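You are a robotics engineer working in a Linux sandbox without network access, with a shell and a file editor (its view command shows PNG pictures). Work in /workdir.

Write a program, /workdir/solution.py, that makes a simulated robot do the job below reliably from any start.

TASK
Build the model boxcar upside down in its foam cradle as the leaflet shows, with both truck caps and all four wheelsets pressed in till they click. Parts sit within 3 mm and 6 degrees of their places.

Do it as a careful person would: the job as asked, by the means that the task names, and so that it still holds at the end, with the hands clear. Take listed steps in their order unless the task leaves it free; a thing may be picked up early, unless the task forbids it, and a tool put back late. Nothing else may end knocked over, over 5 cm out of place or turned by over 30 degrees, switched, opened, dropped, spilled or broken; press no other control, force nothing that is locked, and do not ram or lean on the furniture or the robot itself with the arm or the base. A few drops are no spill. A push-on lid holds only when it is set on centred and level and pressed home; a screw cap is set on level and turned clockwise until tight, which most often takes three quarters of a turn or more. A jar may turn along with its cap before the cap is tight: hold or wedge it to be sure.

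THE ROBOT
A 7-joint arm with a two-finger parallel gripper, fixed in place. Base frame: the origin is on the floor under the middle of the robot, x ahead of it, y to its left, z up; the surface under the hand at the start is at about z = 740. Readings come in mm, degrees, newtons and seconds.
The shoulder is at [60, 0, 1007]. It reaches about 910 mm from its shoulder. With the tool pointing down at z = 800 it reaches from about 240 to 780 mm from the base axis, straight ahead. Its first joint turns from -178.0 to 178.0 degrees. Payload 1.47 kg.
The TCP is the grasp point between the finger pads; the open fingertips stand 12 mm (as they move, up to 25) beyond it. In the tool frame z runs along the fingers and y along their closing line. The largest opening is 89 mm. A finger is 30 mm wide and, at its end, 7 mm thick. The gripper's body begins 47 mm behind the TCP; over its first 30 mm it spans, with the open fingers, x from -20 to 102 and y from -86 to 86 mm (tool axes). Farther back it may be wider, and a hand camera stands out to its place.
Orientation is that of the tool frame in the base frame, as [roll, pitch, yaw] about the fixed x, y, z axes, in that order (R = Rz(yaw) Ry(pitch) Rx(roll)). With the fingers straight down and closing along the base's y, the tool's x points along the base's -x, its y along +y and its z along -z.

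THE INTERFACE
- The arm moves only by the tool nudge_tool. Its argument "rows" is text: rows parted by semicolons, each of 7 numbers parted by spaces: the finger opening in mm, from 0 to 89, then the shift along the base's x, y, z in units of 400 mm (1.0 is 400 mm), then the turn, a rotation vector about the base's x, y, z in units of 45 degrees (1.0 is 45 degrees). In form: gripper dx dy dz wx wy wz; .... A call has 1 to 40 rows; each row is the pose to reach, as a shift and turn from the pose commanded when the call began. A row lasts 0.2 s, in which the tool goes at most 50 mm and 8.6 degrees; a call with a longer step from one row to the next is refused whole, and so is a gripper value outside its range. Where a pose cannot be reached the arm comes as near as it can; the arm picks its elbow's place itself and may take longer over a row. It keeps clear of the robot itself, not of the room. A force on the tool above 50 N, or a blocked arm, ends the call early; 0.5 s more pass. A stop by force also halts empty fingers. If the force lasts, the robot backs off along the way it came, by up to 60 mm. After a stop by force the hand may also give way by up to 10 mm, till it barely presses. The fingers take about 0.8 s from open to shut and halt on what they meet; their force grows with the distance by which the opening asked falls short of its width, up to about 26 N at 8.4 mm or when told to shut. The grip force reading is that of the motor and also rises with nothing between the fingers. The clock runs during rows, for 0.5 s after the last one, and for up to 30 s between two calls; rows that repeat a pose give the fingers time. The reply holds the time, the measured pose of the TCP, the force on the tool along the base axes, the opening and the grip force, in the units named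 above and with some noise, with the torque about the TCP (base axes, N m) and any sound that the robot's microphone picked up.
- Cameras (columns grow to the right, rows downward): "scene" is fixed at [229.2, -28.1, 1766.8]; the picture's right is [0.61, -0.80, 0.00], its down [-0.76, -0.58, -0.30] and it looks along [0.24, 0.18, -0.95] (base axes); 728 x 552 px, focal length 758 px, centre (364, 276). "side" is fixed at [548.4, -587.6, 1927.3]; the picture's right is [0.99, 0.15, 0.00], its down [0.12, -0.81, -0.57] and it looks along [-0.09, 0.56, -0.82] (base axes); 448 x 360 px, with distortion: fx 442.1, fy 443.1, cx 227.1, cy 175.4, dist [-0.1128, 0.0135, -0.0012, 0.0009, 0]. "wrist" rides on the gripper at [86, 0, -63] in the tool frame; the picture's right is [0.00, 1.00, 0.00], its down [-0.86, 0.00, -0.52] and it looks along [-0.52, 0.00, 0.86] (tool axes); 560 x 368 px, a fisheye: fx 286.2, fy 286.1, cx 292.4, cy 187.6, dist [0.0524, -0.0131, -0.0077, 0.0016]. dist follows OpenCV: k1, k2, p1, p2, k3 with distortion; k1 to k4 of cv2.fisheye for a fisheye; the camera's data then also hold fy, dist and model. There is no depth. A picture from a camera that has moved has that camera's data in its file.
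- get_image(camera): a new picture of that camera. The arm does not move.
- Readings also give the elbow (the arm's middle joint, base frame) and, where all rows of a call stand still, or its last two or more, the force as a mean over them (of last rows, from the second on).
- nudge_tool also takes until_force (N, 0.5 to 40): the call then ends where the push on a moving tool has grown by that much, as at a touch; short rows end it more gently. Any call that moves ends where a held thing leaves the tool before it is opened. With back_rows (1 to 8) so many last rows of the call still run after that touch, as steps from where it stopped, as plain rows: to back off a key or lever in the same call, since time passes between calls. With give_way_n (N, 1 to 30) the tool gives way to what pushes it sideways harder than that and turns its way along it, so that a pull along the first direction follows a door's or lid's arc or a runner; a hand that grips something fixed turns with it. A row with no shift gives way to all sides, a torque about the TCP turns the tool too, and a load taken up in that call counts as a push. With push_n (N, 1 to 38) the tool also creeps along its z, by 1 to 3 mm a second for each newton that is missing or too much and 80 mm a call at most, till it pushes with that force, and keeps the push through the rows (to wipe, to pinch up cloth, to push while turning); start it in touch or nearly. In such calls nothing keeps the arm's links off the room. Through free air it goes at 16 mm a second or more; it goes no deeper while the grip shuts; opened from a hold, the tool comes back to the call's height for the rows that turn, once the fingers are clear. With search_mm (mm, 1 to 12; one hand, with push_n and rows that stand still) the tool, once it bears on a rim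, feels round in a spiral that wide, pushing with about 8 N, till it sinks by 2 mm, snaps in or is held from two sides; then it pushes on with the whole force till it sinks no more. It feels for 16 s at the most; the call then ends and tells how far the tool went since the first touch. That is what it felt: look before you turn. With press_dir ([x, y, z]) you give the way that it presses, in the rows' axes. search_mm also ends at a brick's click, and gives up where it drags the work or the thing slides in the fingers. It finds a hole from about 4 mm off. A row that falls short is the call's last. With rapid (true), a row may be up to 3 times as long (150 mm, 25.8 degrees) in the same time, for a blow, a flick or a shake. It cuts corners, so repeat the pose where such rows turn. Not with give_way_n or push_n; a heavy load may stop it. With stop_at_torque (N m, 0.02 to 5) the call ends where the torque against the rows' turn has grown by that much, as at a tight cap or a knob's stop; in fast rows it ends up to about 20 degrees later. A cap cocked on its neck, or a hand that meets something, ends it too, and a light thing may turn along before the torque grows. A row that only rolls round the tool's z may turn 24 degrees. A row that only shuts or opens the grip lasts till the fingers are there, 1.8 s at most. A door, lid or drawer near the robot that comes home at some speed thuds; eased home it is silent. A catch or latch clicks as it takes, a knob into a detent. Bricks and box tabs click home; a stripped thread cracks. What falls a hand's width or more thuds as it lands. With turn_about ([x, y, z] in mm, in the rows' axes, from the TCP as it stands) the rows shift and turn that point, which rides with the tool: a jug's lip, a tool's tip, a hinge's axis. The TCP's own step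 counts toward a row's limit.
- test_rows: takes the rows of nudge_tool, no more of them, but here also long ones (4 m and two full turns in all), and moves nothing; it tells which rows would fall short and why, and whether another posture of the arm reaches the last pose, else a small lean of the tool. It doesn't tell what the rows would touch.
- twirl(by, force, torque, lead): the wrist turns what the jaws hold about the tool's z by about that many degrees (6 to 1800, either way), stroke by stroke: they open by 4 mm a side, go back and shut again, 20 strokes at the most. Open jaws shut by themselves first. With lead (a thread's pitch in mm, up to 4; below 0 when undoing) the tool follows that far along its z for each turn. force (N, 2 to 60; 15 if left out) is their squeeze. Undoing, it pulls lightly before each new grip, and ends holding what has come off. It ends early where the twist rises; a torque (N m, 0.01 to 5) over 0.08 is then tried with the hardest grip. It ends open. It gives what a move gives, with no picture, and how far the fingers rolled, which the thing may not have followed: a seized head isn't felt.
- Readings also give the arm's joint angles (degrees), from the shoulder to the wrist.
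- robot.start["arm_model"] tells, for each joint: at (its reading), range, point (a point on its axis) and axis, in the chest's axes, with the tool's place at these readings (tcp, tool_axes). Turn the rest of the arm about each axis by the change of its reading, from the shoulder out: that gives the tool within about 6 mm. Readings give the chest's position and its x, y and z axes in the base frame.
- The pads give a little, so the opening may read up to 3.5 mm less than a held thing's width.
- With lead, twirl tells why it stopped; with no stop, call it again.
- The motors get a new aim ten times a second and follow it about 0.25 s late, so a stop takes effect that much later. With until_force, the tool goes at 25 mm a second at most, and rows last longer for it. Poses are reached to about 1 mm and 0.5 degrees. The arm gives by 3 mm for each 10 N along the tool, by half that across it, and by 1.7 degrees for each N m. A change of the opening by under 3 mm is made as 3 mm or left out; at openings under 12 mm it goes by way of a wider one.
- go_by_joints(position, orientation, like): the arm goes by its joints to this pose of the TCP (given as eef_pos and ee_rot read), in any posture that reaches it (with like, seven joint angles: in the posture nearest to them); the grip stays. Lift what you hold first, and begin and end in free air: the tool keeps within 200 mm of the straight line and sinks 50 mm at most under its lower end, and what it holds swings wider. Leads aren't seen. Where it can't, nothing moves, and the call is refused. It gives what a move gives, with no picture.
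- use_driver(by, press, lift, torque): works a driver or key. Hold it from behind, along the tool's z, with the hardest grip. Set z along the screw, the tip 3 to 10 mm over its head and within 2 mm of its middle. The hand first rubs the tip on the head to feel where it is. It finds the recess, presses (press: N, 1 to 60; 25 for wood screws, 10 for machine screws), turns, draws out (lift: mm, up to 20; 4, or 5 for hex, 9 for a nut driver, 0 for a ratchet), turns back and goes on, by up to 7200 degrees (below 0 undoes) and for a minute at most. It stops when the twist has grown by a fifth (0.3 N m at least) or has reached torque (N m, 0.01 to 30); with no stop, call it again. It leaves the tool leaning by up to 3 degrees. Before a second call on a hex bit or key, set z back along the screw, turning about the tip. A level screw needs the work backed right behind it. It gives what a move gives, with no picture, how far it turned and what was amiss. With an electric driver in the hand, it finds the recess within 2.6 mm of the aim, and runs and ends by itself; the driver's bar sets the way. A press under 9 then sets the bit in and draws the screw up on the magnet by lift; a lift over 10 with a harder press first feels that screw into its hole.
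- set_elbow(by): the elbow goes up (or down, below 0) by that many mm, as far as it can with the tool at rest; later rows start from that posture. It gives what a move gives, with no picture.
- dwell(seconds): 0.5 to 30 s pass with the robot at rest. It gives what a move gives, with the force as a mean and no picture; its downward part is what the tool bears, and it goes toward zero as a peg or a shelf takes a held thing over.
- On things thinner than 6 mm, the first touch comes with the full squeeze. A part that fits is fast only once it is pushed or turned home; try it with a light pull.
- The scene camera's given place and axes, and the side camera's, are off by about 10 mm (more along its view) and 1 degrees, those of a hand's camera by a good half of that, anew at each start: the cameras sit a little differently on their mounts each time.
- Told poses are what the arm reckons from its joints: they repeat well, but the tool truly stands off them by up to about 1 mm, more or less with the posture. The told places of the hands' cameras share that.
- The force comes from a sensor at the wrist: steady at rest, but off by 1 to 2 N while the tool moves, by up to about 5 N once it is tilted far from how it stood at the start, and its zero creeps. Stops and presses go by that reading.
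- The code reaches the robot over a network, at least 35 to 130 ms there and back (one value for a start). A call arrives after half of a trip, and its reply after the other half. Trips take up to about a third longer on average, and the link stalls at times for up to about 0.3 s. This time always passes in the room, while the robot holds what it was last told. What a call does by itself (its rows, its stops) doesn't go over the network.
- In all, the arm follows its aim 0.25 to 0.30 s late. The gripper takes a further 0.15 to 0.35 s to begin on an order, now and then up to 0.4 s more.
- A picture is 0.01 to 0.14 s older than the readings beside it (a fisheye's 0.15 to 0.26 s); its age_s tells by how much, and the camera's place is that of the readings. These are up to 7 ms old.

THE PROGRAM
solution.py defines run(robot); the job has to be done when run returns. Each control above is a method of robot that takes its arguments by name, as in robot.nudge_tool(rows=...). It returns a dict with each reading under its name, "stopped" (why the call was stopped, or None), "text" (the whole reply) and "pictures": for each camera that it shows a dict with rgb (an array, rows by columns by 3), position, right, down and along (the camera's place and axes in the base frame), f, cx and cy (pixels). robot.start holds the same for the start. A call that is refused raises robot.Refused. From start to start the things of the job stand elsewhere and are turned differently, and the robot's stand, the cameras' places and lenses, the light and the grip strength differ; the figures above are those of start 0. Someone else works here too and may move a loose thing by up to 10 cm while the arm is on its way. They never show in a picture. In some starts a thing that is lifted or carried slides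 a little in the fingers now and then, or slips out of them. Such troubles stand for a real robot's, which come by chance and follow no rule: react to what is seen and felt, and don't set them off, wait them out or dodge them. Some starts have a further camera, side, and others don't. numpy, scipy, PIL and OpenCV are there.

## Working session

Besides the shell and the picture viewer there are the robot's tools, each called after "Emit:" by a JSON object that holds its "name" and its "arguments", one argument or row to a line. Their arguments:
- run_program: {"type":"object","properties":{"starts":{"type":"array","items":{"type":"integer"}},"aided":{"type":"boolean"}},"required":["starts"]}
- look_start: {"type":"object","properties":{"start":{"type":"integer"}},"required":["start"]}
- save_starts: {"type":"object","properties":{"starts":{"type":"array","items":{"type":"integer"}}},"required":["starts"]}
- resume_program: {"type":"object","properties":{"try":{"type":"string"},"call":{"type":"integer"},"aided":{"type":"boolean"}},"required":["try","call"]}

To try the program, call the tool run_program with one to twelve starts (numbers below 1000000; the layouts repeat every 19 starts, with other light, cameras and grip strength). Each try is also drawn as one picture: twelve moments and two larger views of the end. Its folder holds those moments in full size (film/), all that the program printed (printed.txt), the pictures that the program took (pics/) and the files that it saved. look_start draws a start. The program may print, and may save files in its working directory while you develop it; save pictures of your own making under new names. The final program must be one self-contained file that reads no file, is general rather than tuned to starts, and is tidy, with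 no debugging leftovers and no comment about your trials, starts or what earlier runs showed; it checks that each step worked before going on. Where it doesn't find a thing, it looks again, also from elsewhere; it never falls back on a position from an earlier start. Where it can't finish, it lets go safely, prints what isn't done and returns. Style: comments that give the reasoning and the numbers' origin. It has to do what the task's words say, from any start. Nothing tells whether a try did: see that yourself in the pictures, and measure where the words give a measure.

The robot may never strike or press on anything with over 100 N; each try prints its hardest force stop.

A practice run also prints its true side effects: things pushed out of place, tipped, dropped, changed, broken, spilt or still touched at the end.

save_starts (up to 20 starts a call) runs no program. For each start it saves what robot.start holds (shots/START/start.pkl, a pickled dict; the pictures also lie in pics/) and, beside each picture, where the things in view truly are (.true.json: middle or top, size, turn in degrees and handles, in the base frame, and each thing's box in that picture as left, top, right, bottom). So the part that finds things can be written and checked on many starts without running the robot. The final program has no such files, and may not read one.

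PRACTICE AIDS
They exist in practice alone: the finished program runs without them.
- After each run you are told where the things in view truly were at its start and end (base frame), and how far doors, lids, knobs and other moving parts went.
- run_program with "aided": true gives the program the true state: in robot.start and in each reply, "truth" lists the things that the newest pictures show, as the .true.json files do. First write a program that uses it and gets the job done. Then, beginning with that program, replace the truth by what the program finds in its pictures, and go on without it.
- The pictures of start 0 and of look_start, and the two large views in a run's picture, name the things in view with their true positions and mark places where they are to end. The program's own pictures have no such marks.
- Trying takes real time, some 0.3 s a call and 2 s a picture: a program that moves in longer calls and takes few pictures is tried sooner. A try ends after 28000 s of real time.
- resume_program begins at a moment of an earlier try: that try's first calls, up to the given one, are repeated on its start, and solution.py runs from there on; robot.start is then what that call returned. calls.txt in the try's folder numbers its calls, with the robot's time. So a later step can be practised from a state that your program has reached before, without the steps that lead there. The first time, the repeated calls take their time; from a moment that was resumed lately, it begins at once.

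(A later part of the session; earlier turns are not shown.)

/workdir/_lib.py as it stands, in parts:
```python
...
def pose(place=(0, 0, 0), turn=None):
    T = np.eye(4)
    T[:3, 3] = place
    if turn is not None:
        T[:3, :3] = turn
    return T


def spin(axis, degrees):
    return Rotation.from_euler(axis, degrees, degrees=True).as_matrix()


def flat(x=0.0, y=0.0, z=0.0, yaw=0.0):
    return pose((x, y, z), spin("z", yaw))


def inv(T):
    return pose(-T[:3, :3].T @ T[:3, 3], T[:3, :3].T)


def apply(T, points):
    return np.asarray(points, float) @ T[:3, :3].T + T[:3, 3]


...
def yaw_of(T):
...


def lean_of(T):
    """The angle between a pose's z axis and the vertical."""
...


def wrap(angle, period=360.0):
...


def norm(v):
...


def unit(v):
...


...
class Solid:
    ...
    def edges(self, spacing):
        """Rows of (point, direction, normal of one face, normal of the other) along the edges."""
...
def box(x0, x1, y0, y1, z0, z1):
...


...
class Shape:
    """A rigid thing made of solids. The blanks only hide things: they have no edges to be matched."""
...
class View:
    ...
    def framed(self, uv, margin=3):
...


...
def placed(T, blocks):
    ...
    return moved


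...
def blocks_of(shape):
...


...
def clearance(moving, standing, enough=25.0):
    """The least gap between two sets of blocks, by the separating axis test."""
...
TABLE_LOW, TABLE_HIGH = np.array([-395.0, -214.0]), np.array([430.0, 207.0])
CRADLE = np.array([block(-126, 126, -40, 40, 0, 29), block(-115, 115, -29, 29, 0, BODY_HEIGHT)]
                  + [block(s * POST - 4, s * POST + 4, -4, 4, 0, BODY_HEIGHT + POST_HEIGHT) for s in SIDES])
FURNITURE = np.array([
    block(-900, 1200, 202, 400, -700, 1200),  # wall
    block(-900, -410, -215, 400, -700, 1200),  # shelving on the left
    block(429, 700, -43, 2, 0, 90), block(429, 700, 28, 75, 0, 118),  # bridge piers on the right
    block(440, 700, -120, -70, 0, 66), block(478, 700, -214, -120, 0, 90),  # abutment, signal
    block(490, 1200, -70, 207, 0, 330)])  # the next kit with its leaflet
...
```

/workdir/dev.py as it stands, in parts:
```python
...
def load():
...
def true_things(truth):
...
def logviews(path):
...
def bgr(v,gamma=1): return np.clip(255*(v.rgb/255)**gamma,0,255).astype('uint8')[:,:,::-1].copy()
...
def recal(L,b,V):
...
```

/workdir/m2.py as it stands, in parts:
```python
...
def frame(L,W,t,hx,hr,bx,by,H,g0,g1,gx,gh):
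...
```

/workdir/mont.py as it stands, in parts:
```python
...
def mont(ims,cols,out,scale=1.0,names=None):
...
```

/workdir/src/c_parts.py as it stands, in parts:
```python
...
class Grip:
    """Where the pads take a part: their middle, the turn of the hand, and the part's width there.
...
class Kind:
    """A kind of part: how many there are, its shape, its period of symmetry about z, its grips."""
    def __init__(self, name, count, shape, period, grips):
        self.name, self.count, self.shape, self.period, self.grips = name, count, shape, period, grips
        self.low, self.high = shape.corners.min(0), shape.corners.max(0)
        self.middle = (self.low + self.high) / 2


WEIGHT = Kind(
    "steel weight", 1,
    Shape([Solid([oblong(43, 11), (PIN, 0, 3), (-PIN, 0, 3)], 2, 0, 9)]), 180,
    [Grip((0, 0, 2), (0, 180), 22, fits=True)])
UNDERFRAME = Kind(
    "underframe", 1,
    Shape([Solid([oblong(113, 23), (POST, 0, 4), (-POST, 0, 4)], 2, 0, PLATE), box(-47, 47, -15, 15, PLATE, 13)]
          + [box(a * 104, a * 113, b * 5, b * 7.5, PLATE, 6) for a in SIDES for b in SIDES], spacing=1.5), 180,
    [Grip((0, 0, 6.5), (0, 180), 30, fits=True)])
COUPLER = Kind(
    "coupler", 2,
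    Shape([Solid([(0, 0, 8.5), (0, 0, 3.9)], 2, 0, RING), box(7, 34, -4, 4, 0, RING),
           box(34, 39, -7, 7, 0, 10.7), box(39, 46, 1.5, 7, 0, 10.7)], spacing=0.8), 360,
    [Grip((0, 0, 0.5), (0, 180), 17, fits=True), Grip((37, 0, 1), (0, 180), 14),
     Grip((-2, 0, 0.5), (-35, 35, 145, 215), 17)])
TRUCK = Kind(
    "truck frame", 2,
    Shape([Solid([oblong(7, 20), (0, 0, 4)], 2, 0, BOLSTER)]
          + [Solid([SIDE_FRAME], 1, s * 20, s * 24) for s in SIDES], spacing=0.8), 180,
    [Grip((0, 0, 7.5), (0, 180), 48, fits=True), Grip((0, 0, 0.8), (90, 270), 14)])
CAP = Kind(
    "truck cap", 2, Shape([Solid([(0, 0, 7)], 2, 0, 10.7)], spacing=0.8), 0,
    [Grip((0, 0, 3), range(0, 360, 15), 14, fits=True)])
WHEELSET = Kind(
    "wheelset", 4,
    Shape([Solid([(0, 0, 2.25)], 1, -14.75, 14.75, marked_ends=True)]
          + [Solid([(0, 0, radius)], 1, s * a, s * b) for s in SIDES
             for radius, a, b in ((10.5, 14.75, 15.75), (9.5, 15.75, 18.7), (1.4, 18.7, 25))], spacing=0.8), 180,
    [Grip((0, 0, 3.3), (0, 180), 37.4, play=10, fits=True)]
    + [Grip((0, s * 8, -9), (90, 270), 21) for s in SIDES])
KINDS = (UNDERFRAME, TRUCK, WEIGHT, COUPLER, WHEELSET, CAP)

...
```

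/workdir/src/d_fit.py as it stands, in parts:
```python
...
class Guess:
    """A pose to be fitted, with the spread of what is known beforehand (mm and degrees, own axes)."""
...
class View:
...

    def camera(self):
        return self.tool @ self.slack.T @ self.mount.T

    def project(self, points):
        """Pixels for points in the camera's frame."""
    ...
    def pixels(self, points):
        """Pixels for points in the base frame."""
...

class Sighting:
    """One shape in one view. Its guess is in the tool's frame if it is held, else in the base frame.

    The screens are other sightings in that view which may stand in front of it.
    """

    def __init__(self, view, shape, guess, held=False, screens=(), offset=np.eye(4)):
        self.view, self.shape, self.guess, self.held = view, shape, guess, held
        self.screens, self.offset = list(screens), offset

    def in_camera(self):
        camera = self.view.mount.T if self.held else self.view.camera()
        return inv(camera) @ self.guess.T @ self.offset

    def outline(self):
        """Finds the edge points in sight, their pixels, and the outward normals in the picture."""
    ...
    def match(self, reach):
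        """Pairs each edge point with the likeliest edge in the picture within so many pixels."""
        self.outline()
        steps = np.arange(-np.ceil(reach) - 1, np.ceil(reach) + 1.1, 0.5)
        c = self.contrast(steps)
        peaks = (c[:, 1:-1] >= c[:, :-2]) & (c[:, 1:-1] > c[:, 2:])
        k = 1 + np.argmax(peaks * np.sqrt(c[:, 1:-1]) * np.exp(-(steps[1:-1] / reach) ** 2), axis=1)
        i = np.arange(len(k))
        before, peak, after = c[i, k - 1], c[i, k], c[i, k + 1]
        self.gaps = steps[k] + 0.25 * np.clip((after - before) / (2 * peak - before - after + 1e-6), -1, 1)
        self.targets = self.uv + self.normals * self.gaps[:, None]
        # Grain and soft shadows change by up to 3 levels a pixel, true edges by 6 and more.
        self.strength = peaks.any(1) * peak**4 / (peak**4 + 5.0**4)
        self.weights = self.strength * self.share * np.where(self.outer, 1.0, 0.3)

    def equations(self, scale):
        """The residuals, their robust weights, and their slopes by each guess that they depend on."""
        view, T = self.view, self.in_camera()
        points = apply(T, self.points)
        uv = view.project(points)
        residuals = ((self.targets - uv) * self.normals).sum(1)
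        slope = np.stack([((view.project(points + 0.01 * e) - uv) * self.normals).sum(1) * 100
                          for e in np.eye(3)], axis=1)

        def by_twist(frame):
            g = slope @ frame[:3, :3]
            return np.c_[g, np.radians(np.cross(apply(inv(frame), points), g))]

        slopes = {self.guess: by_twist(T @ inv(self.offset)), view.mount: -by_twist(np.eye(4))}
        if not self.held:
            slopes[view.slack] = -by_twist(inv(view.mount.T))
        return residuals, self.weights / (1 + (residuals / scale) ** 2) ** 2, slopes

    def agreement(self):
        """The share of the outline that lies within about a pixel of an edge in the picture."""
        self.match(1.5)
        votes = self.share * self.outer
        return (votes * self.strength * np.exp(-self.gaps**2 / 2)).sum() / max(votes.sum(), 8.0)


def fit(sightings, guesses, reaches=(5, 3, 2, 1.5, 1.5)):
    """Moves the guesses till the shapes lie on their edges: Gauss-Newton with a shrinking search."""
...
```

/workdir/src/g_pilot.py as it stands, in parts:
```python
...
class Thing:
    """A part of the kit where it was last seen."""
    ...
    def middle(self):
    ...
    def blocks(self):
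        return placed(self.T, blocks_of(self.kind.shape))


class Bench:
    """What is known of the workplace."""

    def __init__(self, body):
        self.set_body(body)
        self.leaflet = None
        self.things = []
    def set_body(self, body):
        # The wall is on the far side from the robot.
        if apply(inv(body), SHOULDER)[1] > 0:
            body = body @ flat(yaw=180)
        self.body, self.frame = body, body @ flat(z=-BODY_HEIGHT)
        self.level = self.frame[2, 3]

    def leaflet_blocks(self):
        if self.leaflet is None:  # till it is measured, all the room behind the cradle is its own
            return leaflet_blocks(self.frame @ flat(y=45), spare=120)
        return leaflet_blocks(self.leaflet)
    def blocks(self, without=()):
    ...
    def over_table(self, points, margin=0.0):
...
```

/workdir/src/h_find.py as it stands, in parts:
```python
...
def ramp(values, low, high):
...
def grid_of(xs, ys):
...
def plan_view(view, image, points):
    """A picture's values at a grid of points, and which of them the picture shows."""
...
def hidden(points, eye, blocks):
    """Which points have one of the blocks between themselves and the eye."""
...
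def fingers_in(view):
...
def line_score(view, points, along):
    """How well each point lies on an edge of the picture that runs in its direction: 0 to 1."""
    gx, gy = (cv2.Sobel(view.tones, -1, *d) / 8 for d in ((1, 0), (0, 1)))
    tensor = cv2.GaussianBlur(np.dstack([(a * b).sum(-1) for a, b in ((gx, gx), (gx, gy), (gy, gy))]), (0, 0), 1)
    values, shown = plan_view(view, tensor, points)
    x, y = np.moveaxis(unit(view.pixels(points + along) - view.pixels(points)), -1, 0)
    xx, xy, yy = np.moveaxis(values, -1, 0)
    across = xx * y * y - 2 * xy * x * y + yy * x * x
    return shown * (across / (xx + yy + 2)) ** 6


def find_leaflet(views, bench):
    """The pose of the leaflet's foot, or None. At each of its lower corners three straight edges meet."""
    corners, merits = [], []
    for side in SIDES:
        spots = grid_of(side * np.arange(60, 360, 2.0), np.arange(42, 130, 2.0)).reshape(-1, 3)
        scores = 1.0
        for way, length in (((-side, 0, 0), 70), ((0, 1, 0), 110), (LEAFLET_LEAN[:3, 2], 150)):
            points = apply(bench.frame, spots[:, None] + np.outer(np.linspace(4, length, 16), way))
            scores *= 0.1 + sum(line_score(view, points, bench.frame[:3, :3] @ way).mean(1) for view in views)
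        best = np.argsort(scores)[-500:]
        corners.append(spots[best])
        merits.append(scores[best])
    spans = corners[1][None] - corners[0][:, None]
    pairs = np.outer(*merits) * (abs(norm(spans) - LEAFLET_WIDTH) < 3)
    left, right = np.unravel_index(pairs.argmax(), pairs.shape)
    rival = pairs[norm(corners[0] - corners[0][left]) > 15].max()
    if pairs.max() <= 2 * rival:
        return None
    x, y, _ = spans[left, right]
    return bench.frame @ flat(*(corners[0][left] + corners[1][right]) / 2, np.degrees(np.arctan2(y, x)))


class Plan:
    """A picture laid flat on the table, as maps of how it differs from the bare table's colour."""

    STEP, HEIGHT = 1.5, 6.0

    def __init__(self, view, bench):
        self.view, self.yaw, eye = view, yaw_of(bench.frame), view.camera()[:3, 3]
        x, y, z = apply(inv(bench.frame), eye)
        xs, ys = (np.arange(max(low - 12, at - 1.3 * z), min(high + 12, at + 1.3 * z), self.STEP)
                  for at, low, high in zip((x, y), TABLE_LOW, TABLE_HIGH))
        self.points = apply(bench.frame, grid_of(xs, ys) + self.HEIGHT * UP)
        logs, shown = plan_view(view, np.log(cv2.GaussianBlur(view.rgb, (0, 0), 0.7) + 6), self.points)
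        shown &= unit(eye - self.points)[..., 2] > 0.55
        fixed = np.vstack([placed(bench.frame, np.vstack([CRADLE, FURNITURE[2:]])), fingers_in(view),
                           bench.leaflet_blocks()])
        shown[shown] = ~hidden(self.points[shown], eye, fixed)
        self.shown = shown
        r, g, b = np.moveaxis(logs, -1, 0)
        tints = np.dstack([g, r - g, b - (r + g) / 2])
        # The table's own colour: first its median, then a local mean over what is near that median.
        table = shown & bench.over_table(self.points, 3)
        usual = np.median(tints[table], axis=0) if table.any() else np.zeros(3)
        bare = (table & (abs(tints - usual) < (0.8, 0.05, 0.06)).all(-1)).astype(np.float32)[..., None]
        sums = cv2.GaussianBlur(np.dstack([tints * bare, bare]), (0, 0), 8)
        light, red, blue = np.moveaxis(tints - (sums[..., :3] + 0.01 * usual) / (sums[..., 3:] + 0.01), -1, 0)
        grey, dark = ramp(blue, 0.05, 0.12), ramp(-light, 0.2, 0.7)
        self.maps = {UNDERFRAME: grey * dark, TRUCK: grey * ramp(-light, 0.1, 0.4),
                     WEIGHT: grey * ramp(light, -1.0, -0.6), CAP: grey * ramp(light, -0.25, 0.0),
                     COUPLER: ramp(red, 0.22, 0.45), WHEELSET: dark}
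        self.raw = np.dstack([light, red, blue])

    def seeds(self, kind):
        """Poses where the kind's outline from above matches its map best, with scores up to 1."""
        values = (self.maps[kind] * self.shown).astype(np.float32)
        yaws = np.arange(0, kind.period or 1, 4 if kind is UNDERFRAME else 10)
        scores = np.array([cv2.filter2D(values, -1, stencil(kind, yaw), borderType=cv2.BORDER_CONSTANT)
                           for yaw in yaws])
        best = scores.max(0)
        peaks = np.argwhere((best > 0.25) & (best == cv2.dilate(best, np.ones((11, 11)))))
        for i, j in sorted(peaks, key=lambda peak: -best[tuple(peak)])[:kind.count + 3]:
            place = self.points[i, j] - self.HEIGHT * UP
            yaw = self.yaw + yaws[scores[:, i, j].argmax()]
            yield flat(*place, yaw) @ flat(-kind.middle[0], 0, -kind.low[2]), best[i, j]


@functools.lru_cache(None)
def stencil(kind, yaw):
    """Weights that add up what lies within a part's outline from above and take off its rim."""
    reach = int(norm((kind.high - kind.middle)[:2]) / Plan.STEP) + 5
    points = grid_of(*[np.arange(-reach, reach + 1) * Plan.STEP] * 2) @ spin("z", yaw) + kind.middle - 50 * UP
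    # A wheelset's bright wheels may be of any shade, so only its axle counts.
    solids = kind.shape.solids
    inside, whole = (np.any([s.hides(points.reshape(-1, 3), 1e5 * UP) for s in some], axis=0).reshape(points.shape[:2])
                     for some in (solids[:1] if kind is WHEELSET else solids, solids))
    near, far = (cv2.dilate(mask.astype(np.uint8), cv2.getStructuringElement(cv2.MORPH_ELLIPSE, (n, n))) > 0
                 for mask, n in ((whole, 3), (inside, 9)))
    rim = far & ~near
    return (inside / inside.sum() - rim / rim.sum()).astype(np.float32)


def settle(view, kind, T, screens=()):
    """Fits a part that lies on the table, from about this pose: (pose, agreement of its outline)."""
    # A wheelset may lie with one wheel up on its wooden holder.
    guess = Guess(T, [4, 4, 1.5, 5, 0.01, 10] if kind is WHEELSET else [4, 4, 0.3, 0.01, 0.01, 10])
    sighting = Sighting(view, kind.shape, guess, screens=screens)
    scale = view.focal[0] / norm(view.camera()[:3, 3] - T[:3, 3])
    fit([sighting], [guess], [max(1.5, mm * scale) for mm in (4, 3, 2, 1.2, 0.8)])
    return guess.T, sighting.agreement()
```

View /workdir/v/a.png

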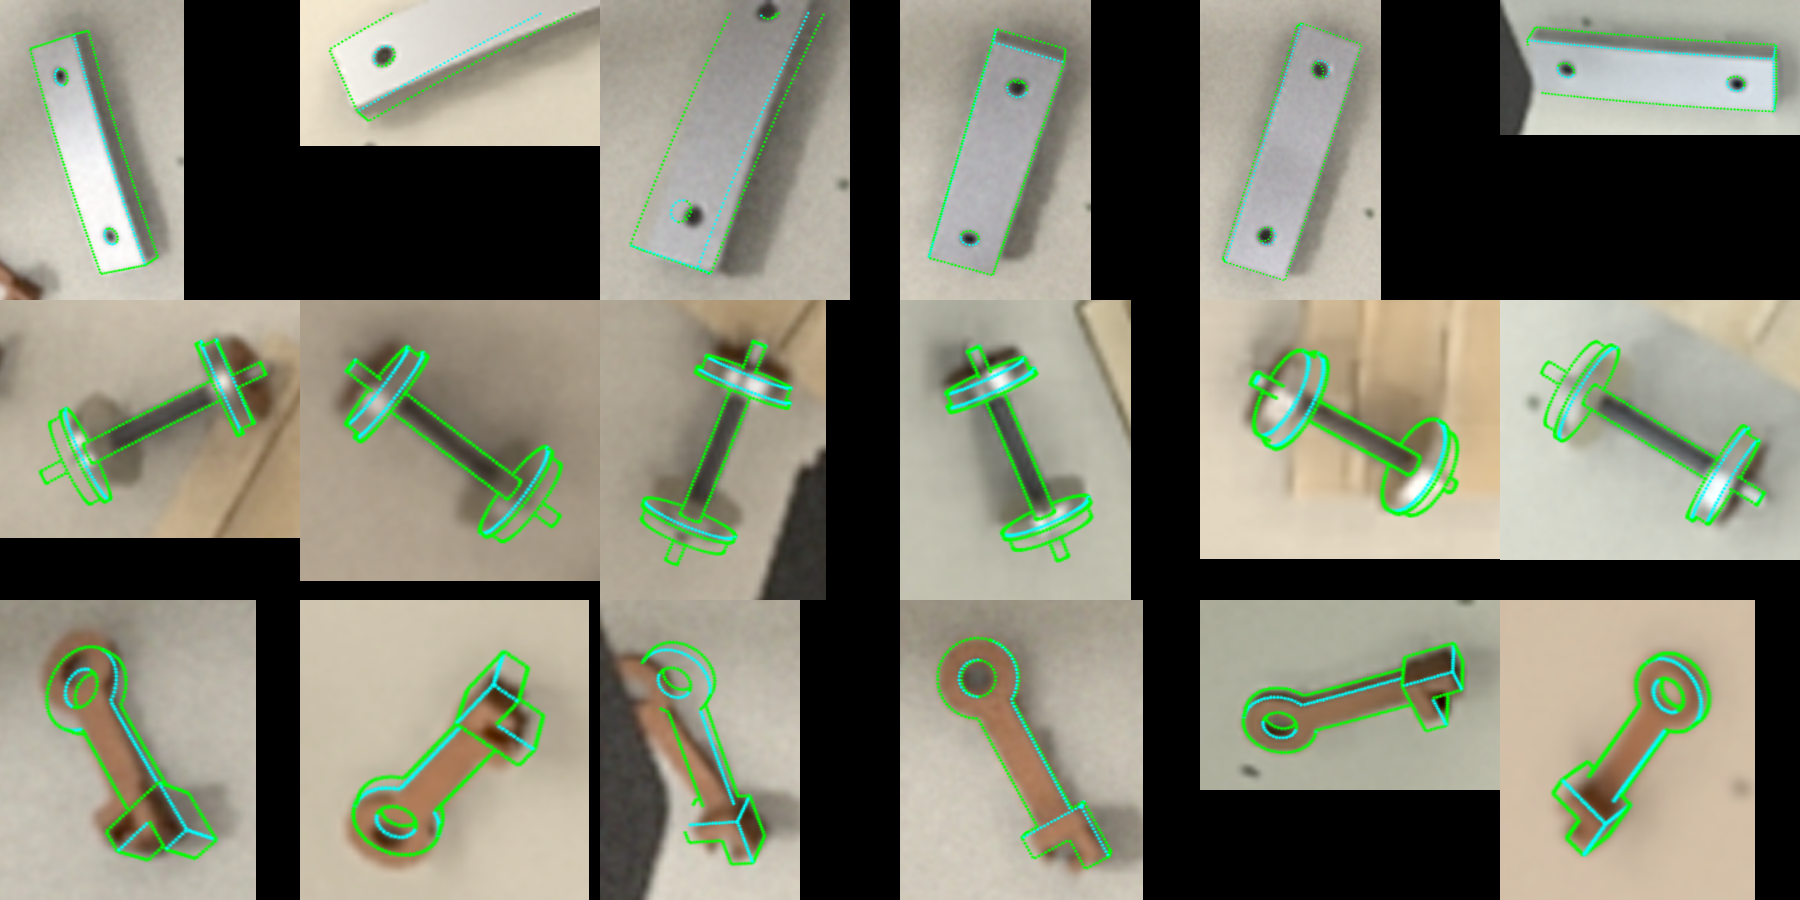

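```bash
cd /workdir; python - <<'E'
s=open('/workdir/src/c_parts.py').read()
s=s.replace('''Grip((37, 0, 1), (0, 180), 14),
     Grip((-2, 0, 0.5), (-35, 35, 145, 215), 17)])''','''Grip((37, 0, 1), (0, 180), 14),
     Grip((18.75, 0, 0.5), (90, 270), 54.5)])''')
s=s.replace('''KINDS = (UNDERFRAME, TRUCK, WEIGHT, COUPLER, WHEELSET, CAP)''','''HOLDER = Kind("wheelset holder", 1, Shape([box(-88, 88, -26, 26, 0, 7)], spacing=2), 180, [])
KINDS = (UNDERFRAME, TRUCK, WEIGHT, COUPLER, WHEELSET, CAP, HOLDER)''')
open('/workdir/src/c_parts.py','w').write(s)

s=open('/workdir/src/d_fit.py').read()
s=s.replace('''    def camera(self):''','''    @functools.cached_property
    def tensor(self):
        """The structure tensor: the local means of gx gx, gx gy and gy gy, over all colours."""
        gx, gy = (cv2.Sobel(self.tones, -1, *order) / 8 for order in ((1, 0), (0, 1)))
        return cv2.GaussianBlur(np.dstack([(a * b).sum(-1) for a, b in ((gx, gx), (gx, gy), (gy, gy))]), (0, 0), 1)

    def camera(self):''')
s=s.replace('''    def agreement(self):''','''    def hunt(self, moves):
        """Moves the guess by the one of these moves that puts the most of the outline on edges."""
        self.outline()
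        T, moves = self.in_camera(), np.array(moves)
        every = len(self.points) // 150 + 1
        points = np.einsum("nij,mj->nmi", (T @ moves)[:, :3], np.c_[self.points, np.ones(len(self.points))][::every])
        tensor = cv2.remap(self.view.tensor, self.view.project(points).astype(np.float32), None, cv2.INTER_LINEAR)
        votes = (self.share * np.where(self.outer, 1.0, 0.3))[::every]
        scores = sharpness(tensor, self.normals[::every], 20) ** 2 @ votes
        self.guess.T = self.guess.prior = self.guess.T @ moves[scores.argmax()]

    def agreement(self):''')
s=s.replace('''class Sighting:''','''def sharpness(tensor, normals, grain):
    """How much of the change in the picture runs along these normals, 0 to 1; little if it is faint."""
    (xx, xy, yy), (x, y) = np.moveaxis(tensor, -1, 0), np.moveaxis(normals, -1, 0)
    return (xx * x * x + 2 * xy * x * y + yy * y * y) / (xx + yy + grain)


class Sighting:''')
s=s.replace('''    def __init__(self, view, shape, guess, held=False, screens=(), offset=np.eye(4)):
        self.view, self.shape, self.guess, self.held = view, shape, guess, held
        self.screens, self.offset = list(screens), offset
''','''    def __init__(self, view, shape, guess, held=False, screens=()):
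        self.view, self.shape, self.guess, self.held, self.screens = view, shape, guess, held, list(screens)
''').replace("inv(camera) @ self.guess.T @ self.offset","inv(camera) @ self.guess.T").replace("by_twist(T @ inv(self.offset))","by_twist(T)")
s=s.replace('''        self.outline()
        T, moves = self.in_camera(), np.array(moves)
''','''        if not len(self.outline().points):
            return
        T, moves = self.in_camera(), np.array(moves)
''')
open('/workdir/src/d_fit.py','w').write(s)

s=open('/workdir/src/h_find.py').read()
a=s.index("    gx, gy = (cv2.Sobel"); b=s.index("def find_leaflet")
s=s[:a]+'''    tensor, shown = plan_view(view, view.tensor, points)
    normals = unit(view.pixels(points + along) - view.pixels(points))[..., ::-1] * [1, -1]
    return shown * sharpness(tensor, normals, 2) ** 6


'''+s[b:]
s=s.replace("shown &= unit(eye - self.points)[..., 2] > 0.55","shown &= unit(eye - self.points)[..., 2] > 0.6")
s=s.replace("COUPLER: ramp(red, 0.22, 0.45), WHEELSET: dark}","COUPLER: ramp(red, 0.17, 0.3) * ramp(-light, 0.1, 0.3), WHEELSET: dark,\n                     HOLDER: ramp(-blue, 0.08, 0.15) * ramp(light, -0.6, -0.3)}")
s=s.replace("4 if kind is UNDERFRAME else 10","4 if kind in (UNDERFRAME, HOLDER) else 10")
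a=s.index("def settle(")
s=s[:a]+'''@functools.lru_cache(None)
def moves_within(reach, turn, step=1.0):
    shifts = np.arange(-reach, reach + 0.01, step)
    return [flat(x, y, 0, yaw) for x in shifts for y in shifts for yaw in np.unique(np.linspace(-turn, turn, 5))]


def tighten(sightings, reaches_mm=(2, 1.2, 0.8, 0.6)):
    """Fits sightings of one view, with a search that shrinks by these millimetres."""
    scale = sightings[0].view.focal[0] / norm(sightings[0].in_camera()[:3, 3])
    fit(sightings, [s.guess for s in sightings], [max(1.5, mm * scale) for mm in reaches_mm])


def settle(view, kind, T):
    """Fits a part that lies on the table, from about this pose: (pose, agreement of its outline)."""
    # A wheelset may lie with one wheel up on its wooden holder.
    guess = Guess(T, [4, 4, 1.5, 5, 0.01, 10] if kind is WHEELSET else [4, 4, 0.3, 0.01, 0.01, 10])
    sighting = Sighting(view, kind.shape, guess)
    sighting.hunt(moves_within(7, min(kind.period, 360 / norm(kind.high - kind.low) * 1.2)))
    tighten([sighting])
    return guess.T, sighting.agreement()


def spot(plan, bench):
    """The loose things that one picture shows."""
    view, things = plan.view, []
    for kind in KINDS:
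        for T, match in plan.seeds(kind):
            # A coupler's two ends look much alike from afar.
            ends = [T, T @ flat(2 * kind.middle[0], yaw=180)] if kind is COUPLER else [T]
            T, agreement = max((settle(view, kind, end) for end in ends), key=lambda result: result[1])
            thing = Thing(kind, T, agreement * min(1.0, match / 0.6))
            if thing.score > 0.45 and bench.over_table(thing.middle(), -5):
                thing.score *= plan.worth(thing)
                things.append(thing)
    return things


def notice(view, bench):
    """Brings what is known of the loose things up to date with a picture."""
    plan = Plan(view, bench)
    new = spot(plan, bench)
    bench.unseen[plan.shows(bench.cells, 0.75)] = 0
    old = [t for t in bench.things if not t.fitted]
    for thing in old[:]:
        twins = [t for t in new if t.kind is thing.kind and norm(t.middle() - thing.middle()) < 12]
        twin = max(twins, key=lambda t: t.score, default=None)
        if twin:
            new.remove(twin)
            if twin.score > 0.8 * thing.score:
                thing.T, thing.score = twin.T, twin.score
        elif plan.shows(apply(thing.T, thing.kind.shape.corners), 0.75).all():
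            old.remove(thing)
    kept = []
    for thing in sorted(old + new, key=lambda t: (-t.score * t.kind.bulk() ** 0.15)):
        if not any(thing.overlaps(other) for other in kept):
            kept.append(thing)
    bench.things = [t for t in bench.things if t.fitted] + kept
    return plan


'''
s=s.replace('''    def seeds(self, kind):''','''    def shows(self, points, steepness):
        """Which spots of the table are in the picture, seen from at least so steeply above (a sine)."""
        corner = self.points[0, 0]
        j, i, _ = np.moveaxis(np.round((points - corner) @ spin("z", self.yaw) / self.STEP).astype(int), -1, 0)
        inside = (i >= 0) & (i < self.shown.shape[0]) & (j >= 0) & (j < self.shown.shape[1])
        steep = unit(self.view.camera()[:3, 3] - points)[..., 2] > steepness
        return inside & steep & self.shown[i * inside, j * inside]

    def worth(self, thing):
        """How far this picture is to be trusted on a thing: all of it in view, from above and near."""
        ray = self.view.camera()[:3, 3] - thing.middle()
        whole = self.shows(apply(thing.T, thing.kind.shape.corners), 0).mean()
        return whole * unit(ray)[2] ** 0.5 * (200 / max(norm(ray), 200)) ** 0.3

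    def seeds(self, kind):''')
open('/workdir/src/h_find.py','w').write(s)

s=open('/workdir/src/c_parts.py').read()
s=s.replace('''        self.middle = (self.low + self.high) / 2
''','''        self.middle = (self.low + self.high) / 2

    def bulk(self):
        return np.prod((self.high - self.low)[:2])
''')
open('/workdir/src/c_parts.py','w').write(s)

s=open('/workdir/src/g_pilot.py').read()
s=s.replace('''        return placed(self.T, blocks_of(self.kind.shape))
''','''        return placed(self.T, blocks_of(self.kind.shape))

    def overlaps(self, other):
        """Whether the two can't both be there. Parts may lie on the holder."""
        if (self.kind is HOLDER) != (other.kind is HOLDER):
            return False
        twins = self.kind is other.kind and norm(self.middle() - other.middle()) < 10
        return twins or clearance(self.blocks(), other.blocks()) < -3
''')
s=s.replace('''        self.level = self.frame[2, 3]
''','''        self.level = self.frame[2, 3]
        xs, ys = (np.arange(low + 5, high, 15.0) for low, high in zip(TABLE_LOW, TABLE_HIGH))
        self.cells = apply(self.frame, grid_of(xs, ys))
        self.unseen = np.ones(self.cells.shape[:2])
''')
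open('/workdir/src/g_pilot.py','w').write(s)
E
cat > t_det.py <<'E'
from dev import *
import time,os
E={k.name:[] for k in KINDS}
for p in sorted(glob.glob('runs/007*')):
    s=int(p.split('start')[1])
    if s==27: continue
    L,b,V=logviews(p); recal(L,b,V)
    b.leaflet=pickle.load(open(p+'/leaf.pkl','rb'))
    tr=true_things(V[0].truth); t0=time.time()
    for v in V: notice(v,b)
    out=[]
    for t in b.things:
        if t.kind is HOLDER: out.append('H %.2f'%t.score); continue
        m=t.middle(); o=min((o for o in tr if o.kind is t.kind),key=lambda o:norm(o.middle()-m),default=None)
        e=norm((o.middle()-m)[:2]) if o else 99
        if e>8: out.append('FALSE %s %.2f %s'%(t.kind.name,t.score,apply(inv(b.frame),m)[:2])); continue
        tr.remove(o); E[t.kind.name].append((t.score,e,abs(wrap(yaw_of(t.T)-yaw_of(o.T),t.kind.period or 1)),lean_of(t.T)))
    print(s,round(time.time()-t0,1),*out,'| missed',[(o.kind.name,apply(inv(b.frame),o.middle())[:2]) for o in tr])
for k,r in E.items():
    if r: r=np.array(r); print(k,len(r),'score',np.percentile(r[:,0],[0,10,50]),*[np.percentile(r[:,i],[50,90,100]) for i in (1,2,3)])
E
python t_det.py
```

```text
20 20.7 H 0.48 FALSE wheelset 0.37 [-295.49 -152.19] | missed [('steel weight', array([-192.67,   92.24])), ('wheelset', array([198.43, -17.13]))]
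21 18.6 H 0.44 FALSE wheelset 0.15 [-398.84 -169.22] FALSE wheelset 0.12 [-87.53  38.27] FALSE wheelset 0.07 [-44.11  37.96] | missed [('wheelset', array([252.41, -53.  ]))]
22 20.4 H 0.44 FALSE wheelset 0.13 [-104.5    38.09] FALSE wheelset 0.04 [19.68 37.15] | missed [('truck cap', array([-355.55, -119.72]))]
24 20.8 H 0.50 FALSE wheelset 0.12 [105.23  38.06] | missed [('wheelset', array([372.56, -20.15]))]
28 20.7 H 0.56 FALSE wheelset 0.12 [-104.04   38.06] FALSE wheelset 0.08 [-51.35  37.58] FALSE wheelset 0.02 [-220.96  208.79] | missed []
31 20.7 H 0.47 FALSE wheelset 0.45 [-147.42 -178.58] FALSE wheelset 0.11 [-105.19   40.38] | missed []
32 20.0 H 0.55 FALSE wheelset 0.11 [105.79  37.48] FALSE wheelset 0.11 [-24.47  37.1 ] FALSE wheelset 0.07 [36.77 37.1 ] | missed [('truck cap', array([-358.6,  105.3])), ('wheelset', array([403.48, -37.06]))]
34 19.0 H 0.50 FALSE wheelset 0.06 [40.41 36.55] | missed [('wheelset', array([226.74, -28.49]))]
35 19.5 H 0.57 FALSE wheelset 0.13 [-106.29   37.85] FALSE wheelset 0.09 [-236.43  207.23] | missed [('wheelset', array([362.52, -45.67]))]
underframe 9 score [0.68 0.7  0.76] [0.83 1.21 1.43] [0.28 0.4  0.47] [0. 0. 0.]
truck frame 18 score [0.66 0.7  0.76] [0.72 1.35 1.84] [0.23 0.41 0.66] [0. 0. 0.]
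steel weight 8 score [0.59 0.6  0.68] [0.75 1.4  1.73] [0.26 0.54 0.55] [0. 0. 0.]
coupler 18 score [0.6  0.62 0.72] [0.61 1.24 1.67] [0.71 1.65 1.86] [0. 0. 0.]
wheelset 30 score [0.52 0.6  0.67] [1.   1.72 2.27] [0.6  2.07 4.25] [0.84 2.83 7.27]
truck cap 16 score [0.5  0.53 0.67] [0.53 1.24 2.03] [0.05 0.27 0.45] [0. 0. 0.]
```

```bash
cd /workdir; cat > t_det3.py <<'E'
from dev import *
ims=[]
for s,xy,k in ((20,(198,-17),WHEELSET),(21,(252,-53),WHEELSET),(24,(372,-20),WHEELSET),(34,(226,-28),WHEELSET),(35,(362,-45),WHEELSET),(22,(-355,-120),CAP),(32,(-358,105),CAP),(31,(-147,-178),WHEELSET)):
    p=f'runs/007_start{s}'; L,b,V=logviews(p); recal(L,b,V); b.leaflet=pickle.load(open(p+'/leaf.pkl','rb'))
    q=apply(b.frame,[*xy,8]); print(s,xy)
    for i,v in enumerate(V):
        sl=unit(v.camera()[:3,3]-q)[2]
        if sl<.7 or not v.framed(v.pixels(q)): continue
        P=Plan(v,b); r=[(T,m) for T,m in P.seeds(k) if norm(T[:3,3]-q)<15]
        out=[]
        for T,m in r:
            T2,a=settle(v,k,T); out+=[round(float(m),2),round(float(a),2),T[:2,3]-q[:2],T2[:2,3]-q[:2],round(P.worth(Thing(k,T2)),2)]
        print('  ',i,round(sl,2),P.shows(q[None],0),len(list(P.seeds(k))),*out)
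        c=v.pixels(q).astype(int); im=cv2.copyMakeBorder(bgr(v,.7),40,40,40,40,0)[c[1]:c[1]+80,c[0]:c[0]+80]; ims.append((im,f'{s}/{i}'))
mont([i for i,_ in ims],9,'v/a.png',2.5,[n for _,n in ims])
E
python t_det3.py
```

```text
20 (198, -17)
   0 0.86 [ True] 7 0.77 0.68 [ 1.41 -2.12] [-0.51 -0.98] 0.77
   2 0.77 [ True] 7 0.81 0.7 [ 3.74 -2.33] [ 0.26 -1.95] 0.76
   6 0.89 [ True] 7 0.81 0.79 [2.65 0.89] [ 0.78 -0.45] 0.84
   8 0.86 [ True] 7
21 (252, -53)
   0 0.79 [ True] 7
   6 0.86 [ True] 7 0.77 0.78 [ 3.38 -4.09] [ 1.45 -1.43] 0.82
   7 0.96 [ True] 7 0.79 0.84 [0.96 2.58] [ 1.08 -0.61] 0.89
   8 0.87 [ True] 7
24 (372, -20)
   7 0.92 [ True] 7 0.84 0.83 [ 2.5  -1.16] [-0.43 -1.24] 0.86
   8 0.92 [ True] 7
34 (226, -28)
   0 0.81 [ True] 7 0.75 0.77 [ 1.5 -4.5] [-0.3  -1.08] 0.73
   2 0.74 [ True] 7 0.82 0.77 [-0.   -6.07] [-0.83 -2.18] 0.74
   6 0.87 [ True] 7 0.71 0.79 [ 4.5  -3.95] [ 0.51 -1.56] 0.82
   7 0.91 [ True] 7 0.83 0.75 [ 1.5  -1.11] [-0.4  -1.22] 0.71
   8 0.88 [ True] 7
35 (362, -45)
   6 0.71 [ True] 7 0.77 0.8 [6.12 3.08] [-0.79  0.14] 0.35
   7 0.96 [ True] 7 0.85 0.84 [1.1  1.73] [0.12 0.24] 0.89
   8 0.89 [ True] 7
22 (-355, -120)
   3 0.78 [False] 5
   4 0.96 [ True] 3
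   5 0.7 [ True] 0
32 (-358, 105)
   3 0.97 [ True] 5
31 (-147, -178)
   0 0.82 [ True] 7 0.76 0.59 [-0.   0.5] [0.72 2.03] 0.75
   1 0.71 [False] 7
   2 0.72 [ True] 7 0.66 0.6 [ 1.5 -1.7] [ 1.91 -2.96] 0.73
   4 0.87 [ True] 7 0.65 0.51 [-1.5  2. ] [-0.68  7.8 ] 0.83
   5 0.95 [ True] 7 0.67 0.5 [-1.5  0.5] [-0.59  0.42] 0.89
   6 0.7 [ True] 7
```

View /workdir/v/a.png

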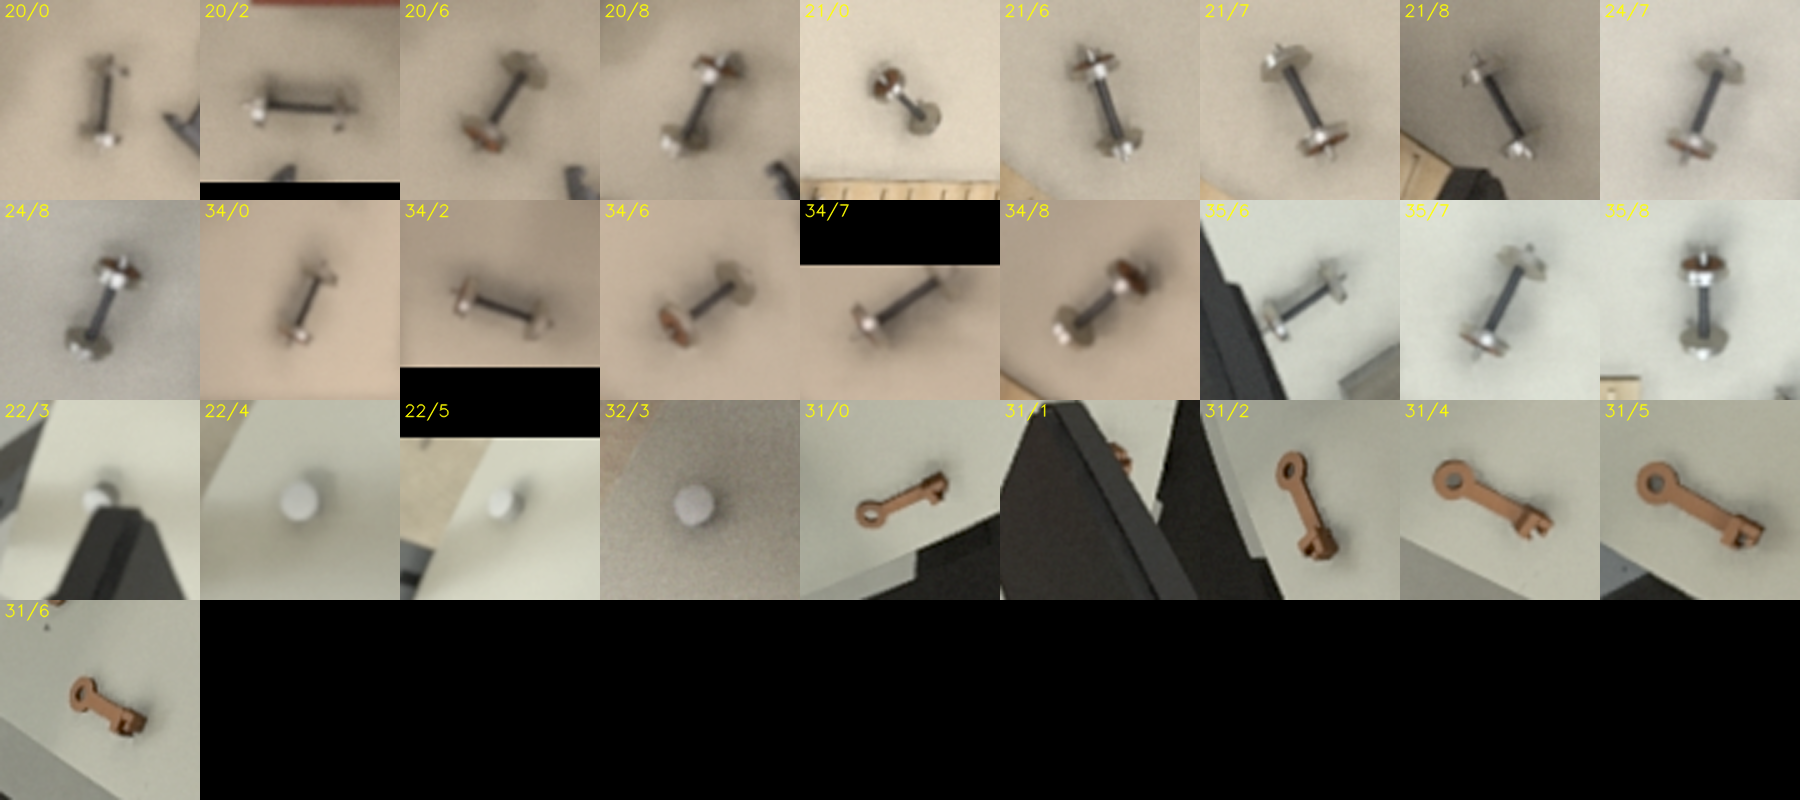

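```bash
cd /workdir; python - <<'E'
s=open('/workdir/src/h_find.py').read()
s=s.replace("CAP: grey * ramp(light, -0.25, 0.0),","CAP: ramp(blue, 0.02, 0.08) * ramp(light, -0.25, 0.05),")
s=s.replace("WHEELSET: dark,","WHEELSET: dark * ramp(-red, -0.25, -0.15),")
s=s.replace("WEIGHT: grey * ramp(light, -1.0, -0.6)","WEIGHT: ramp(blue, 0.03, 0.09) * ramp(light, -0.9, -0.5)")
s=s.replace("placed(bench.frame, np.vstack([CRADLE, FURNITURE[2:]])), fingers_in(view),","placed(bench.frame, np.vstack([CRADLE * SWELL, FURNITURE[2:]])), fingers_in(view),")
s=s.replace("class Plan:","SWELL = np.array([[1.0], [1.015], [1.07], [1.05]])  # takes in the cradle's dark rim\n\n\nclass Plan:")
s=s.replace("self.shown = shown\n","self.shown, self.open = shown, shown & bench.over_table(self.points, -4)\n")
s=s.replace("values = (self.maps[kind] * self.shown)","values = (self.maps[kind] * self.open)")
s=s.replace('''    def seeds(self, kind):''','''    def strike_out(self, thing):
        """Takes a thing that has been recognised out of the maps."""
        near = norm(self.points - thing.middle()) < norm(thing.kind.high - thing.kind.low)
        blocks = thing.blocks()
        blocks[:, 1:] += 2 * unit(blocks[:, 1:])
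        self.open[near] &= ~hidden(self.points[near], self.view.camera()[:3, 3], blocks)

    def match(self, thing):
        """The score of seeds for a thing's present pose."""
        i, j = self.cell(thing.middle())
        weights = stencil(thing.kind, round(wrap(yaw_of(thing.T) - self.yaw)))
        n = len(weights)
        values = cv2.getRectSubPix((self.maps[thing.kind] * self.open).astype(np.float32), (n, n), (float(j), float(i)))
        return (values * weights).sum()

    def seeds(self, kind):''')
s=s.replace('''        corner = self.points[0, 0]
        j, i, _ = np.moveaxis(np.round((points - corner) @ spin("z", self.yaw) / self.STEP).astype(int), -1, 0)
''','''        corner = self.points[0, 0]
        j, i, _ = np.moveaxis(np.round((points - corner) @ spin("z", self.yaw) / self.STEP).astype(int), -1, 0)
''')
a=s.index("    def match(self, thing):"); b=s.index("    def seeds(self")
s=s[:a]+s[b:]
s=s.replace("[:kind.count + 3]","[:kind.count + 4]")
s=s.replace('''                thing.score *= plan.worth(thing)
                things.append(thing)
''','''                sure = thing.score > 0.65
                thing.score *= plan.worth(thing)
                if sure and kind is not HOLDER:
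                    plan.strike_out(thing)
                if thing.score > 0.25:
                    things.append(thing)
''')
s=s.replace('''        elif plan.shows(apply(thing.T, thing.kind.shape.corners), 0.75).all():
            old.remove(thing)
''','''        elif plan.shows(apply(thing.T, thing.kind.shape.corners), 0.75).all():
            if settle(view, thing.kind, thing.T)[1] < 0.6 or thing.score < 0.5:
                old.remove(thing)
''')
open('/workdir/src/h_find.py','w').write(s)
E
python t_det.py
```

```text
20 20.1 H 0.48 | missed [('steel weight', array([-192.67,   92.24]))]
21 17.5 H 0.44 | missed [('wheelset', array([ 185.28, -117.39])), ('wheelset', array([ 242.59, -166.14]))]
22 19.1 H 0.44 | missed [('wheelset', array([ 360.08, -182.96]))]
24 20.1 H 0.50 | missed [('wheelset', array([ 243.64, -118.26]))]
28 19.3 H 0.56 | missed []
31 19.1 H 0.47 | missed []
32 19.1 H 0.55 | missed [('wheelset', array([ 262.61, -167.7 ])), ('wheelset', array([223.21,  -9.26])), ('wheelset', array([ 398.45, -104.22])), ('wheelset', array([403.48, -37.06]))]
34 17.6 H 0.50 | missed []
35 17.3 H 0.57 | missed []
underframe 9 score [0.68 0.7  0.76] [0.83 1.21 1.43] [0.28 0.4  0.47] [0. 0. 0.]
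truck frame 18 score [0.66 0.7  0.76] [0.72 1.35 1.84] [0.23 0.41 0.66] [0. 0. 0.]
steel weight 8 score [0.59 0.6  0.68] [0.75 1.4  1.73] [0.26 0.54 0.55] [0. 0. 0.]
coupler 18 score [0.6  0.62 0.72] [0.61 1.24 1.67] [0.71 1.65 1.86] [0. 0. 0.]
wheelset 28 score [0.28 0.4  0.6 ] [1.03 2.17 5.49] [ 0.58  2.73 14.  ] [0.76 2.64 3.29]
truck cap 18 score [0.44 0.6  0.7 ] [0.54 1.17 2.71] [0.05 0.28 0.45] [0. 0. 0.]
```

```bash
cd /workdir; cat > t_det3.py <<'E'
from dev import *
for s in (32,21):
    p=f'runs/007_start{s}'; L,b,V=logviews(p); recal(L,b,V); b.leaflet=pickle.load(open(p+'/leaf.pkl','rb'))
    for i in (6,7,8):
        P=Plan(V[i],b); th=spot(P,b)
        print(s,i,[(t.kind.name[:5],round(float(t.score),2),apply(inv(b.frame),t.middle())[:2].round().tolist()) for t in th])
        P=Plan(V[i],b); print('    ',[(round(float(m),2),apply(inv(b.frame),T[:3,3])[:2].round().tolist()) for T,m in P.seeds(WHEELSET)])
E
python t_det3.py; grep -n "WHEELSET: dark" src/h_find.py
```

```text
32 6 [('under', 0.76, [6.0, -130.0]), ('truck', 0.64, [269.0, 68.0]), ('coupl', 0.62, [-12.0, -55.0]), ('truck', 0.63, [-149.0, -130.0]), ('wheel', 0.48, [251.0, -111.0])]
     [(1.0, [108.0, -215.0]), (0.85, [403.0, -104.0]), (0.84, [54.0, -215.0]), (0.8, [223.0, -7.0]), (0.72, [408.0, -32.0]), (0.68, [268.0, -167.0]), (0.64, [346.0, 115.0]), (0.6, [288.0, 47.0])]
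32 7 [('wheel', 0.54, [249.0, -111.0])]
     [(1.0, [225.0, -215.0]), (1.0, [226.0, -215.0]), (1.0, [238.0, -215.0]), (1.0, [240.0, -215.0]), (1.0, [241.0, -215.0]), (1.0, [243.0, -215.0]), (1.0, [244.0, -215.0]), (0.93, [399.0, -104.0])]
32 8 [('truck', 0.76, [371.0, 132.0]), ('truck', 0.78, [270.0, 68.0]), ('wheel', 0.55, [250.0, -111.0]), ('wheel', 0.5, [263.0, -111.0])]
     [(1.0, [149.0, -214.0]), (1.0, [150.0, -214.0]), (1.0, [152.0, -214.0]), (1.0, [153.0, -214.0]), (1.0, [155.0, -214.0]), (1.0, [156.0, -214.0]), (1.0, [158.0, -214.0]), (1.0, [159.0, -214.0])]
21 6 [('truck', 0.59, [381.0, 27.0]), ('wheel', 0.46, [281.0, -123.0])]
     [(1.0, [-160.0, -215.0]), (1.0, [-158.0, -215.0]), (1.0, [-157.0, -215.0]), (1.0, [-155.0, -215.0]), (1.0, [-154.0, -215.0]), (1.0, [-152.0, -215.0]), (1.0, [-151.0, -215.0]), (1.0, [-149.0, -215.0])]
21 7 [('truck', 0.76, [381.0, 27.0]), ('wheel', 0.5, [281.0, -123.0])]
     [(1.0, [149.0, -215.0]), (1.0, [150.0, -215.0]), (1.0, [152.0, -215.0]), (1.0, [153.0, -215.0]), (1.0, [155.0, -215.0]), (1.0, [156.0, -215.0]), (1.0, [158.0, -215.0]), (1.0, [159.0, -215.0])]
21 8 [('truck', 0.79, [305.0, 123.0]), ('truck', 0.81, [381.0, 27.0]), ('wheel', 0.61, [253.0, -54.0]), ('wheel', 0.56, [118.0, -128.0]), ('wheel', 0.44, [280.0, -124.0])]
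     [(0.84, [251.0, -55.0]), (0.81, [358.0, -214.0]), (0.79, [58.0, 46.0]), (0.79, [109.0, 46.0]), (0.78, [76.0, 46.0]), (0.77, [95.0, 46.0]), (0.75, [113.0, -130.0]), (0.73, [305.0, 148.0])]
146:                     COUPLER: ramp(red, 0.17, 0.3) * ramp(-light, 0.1, 0.3), WHEELSET: dark * ramp(-red, -0.25, -0.15),
```

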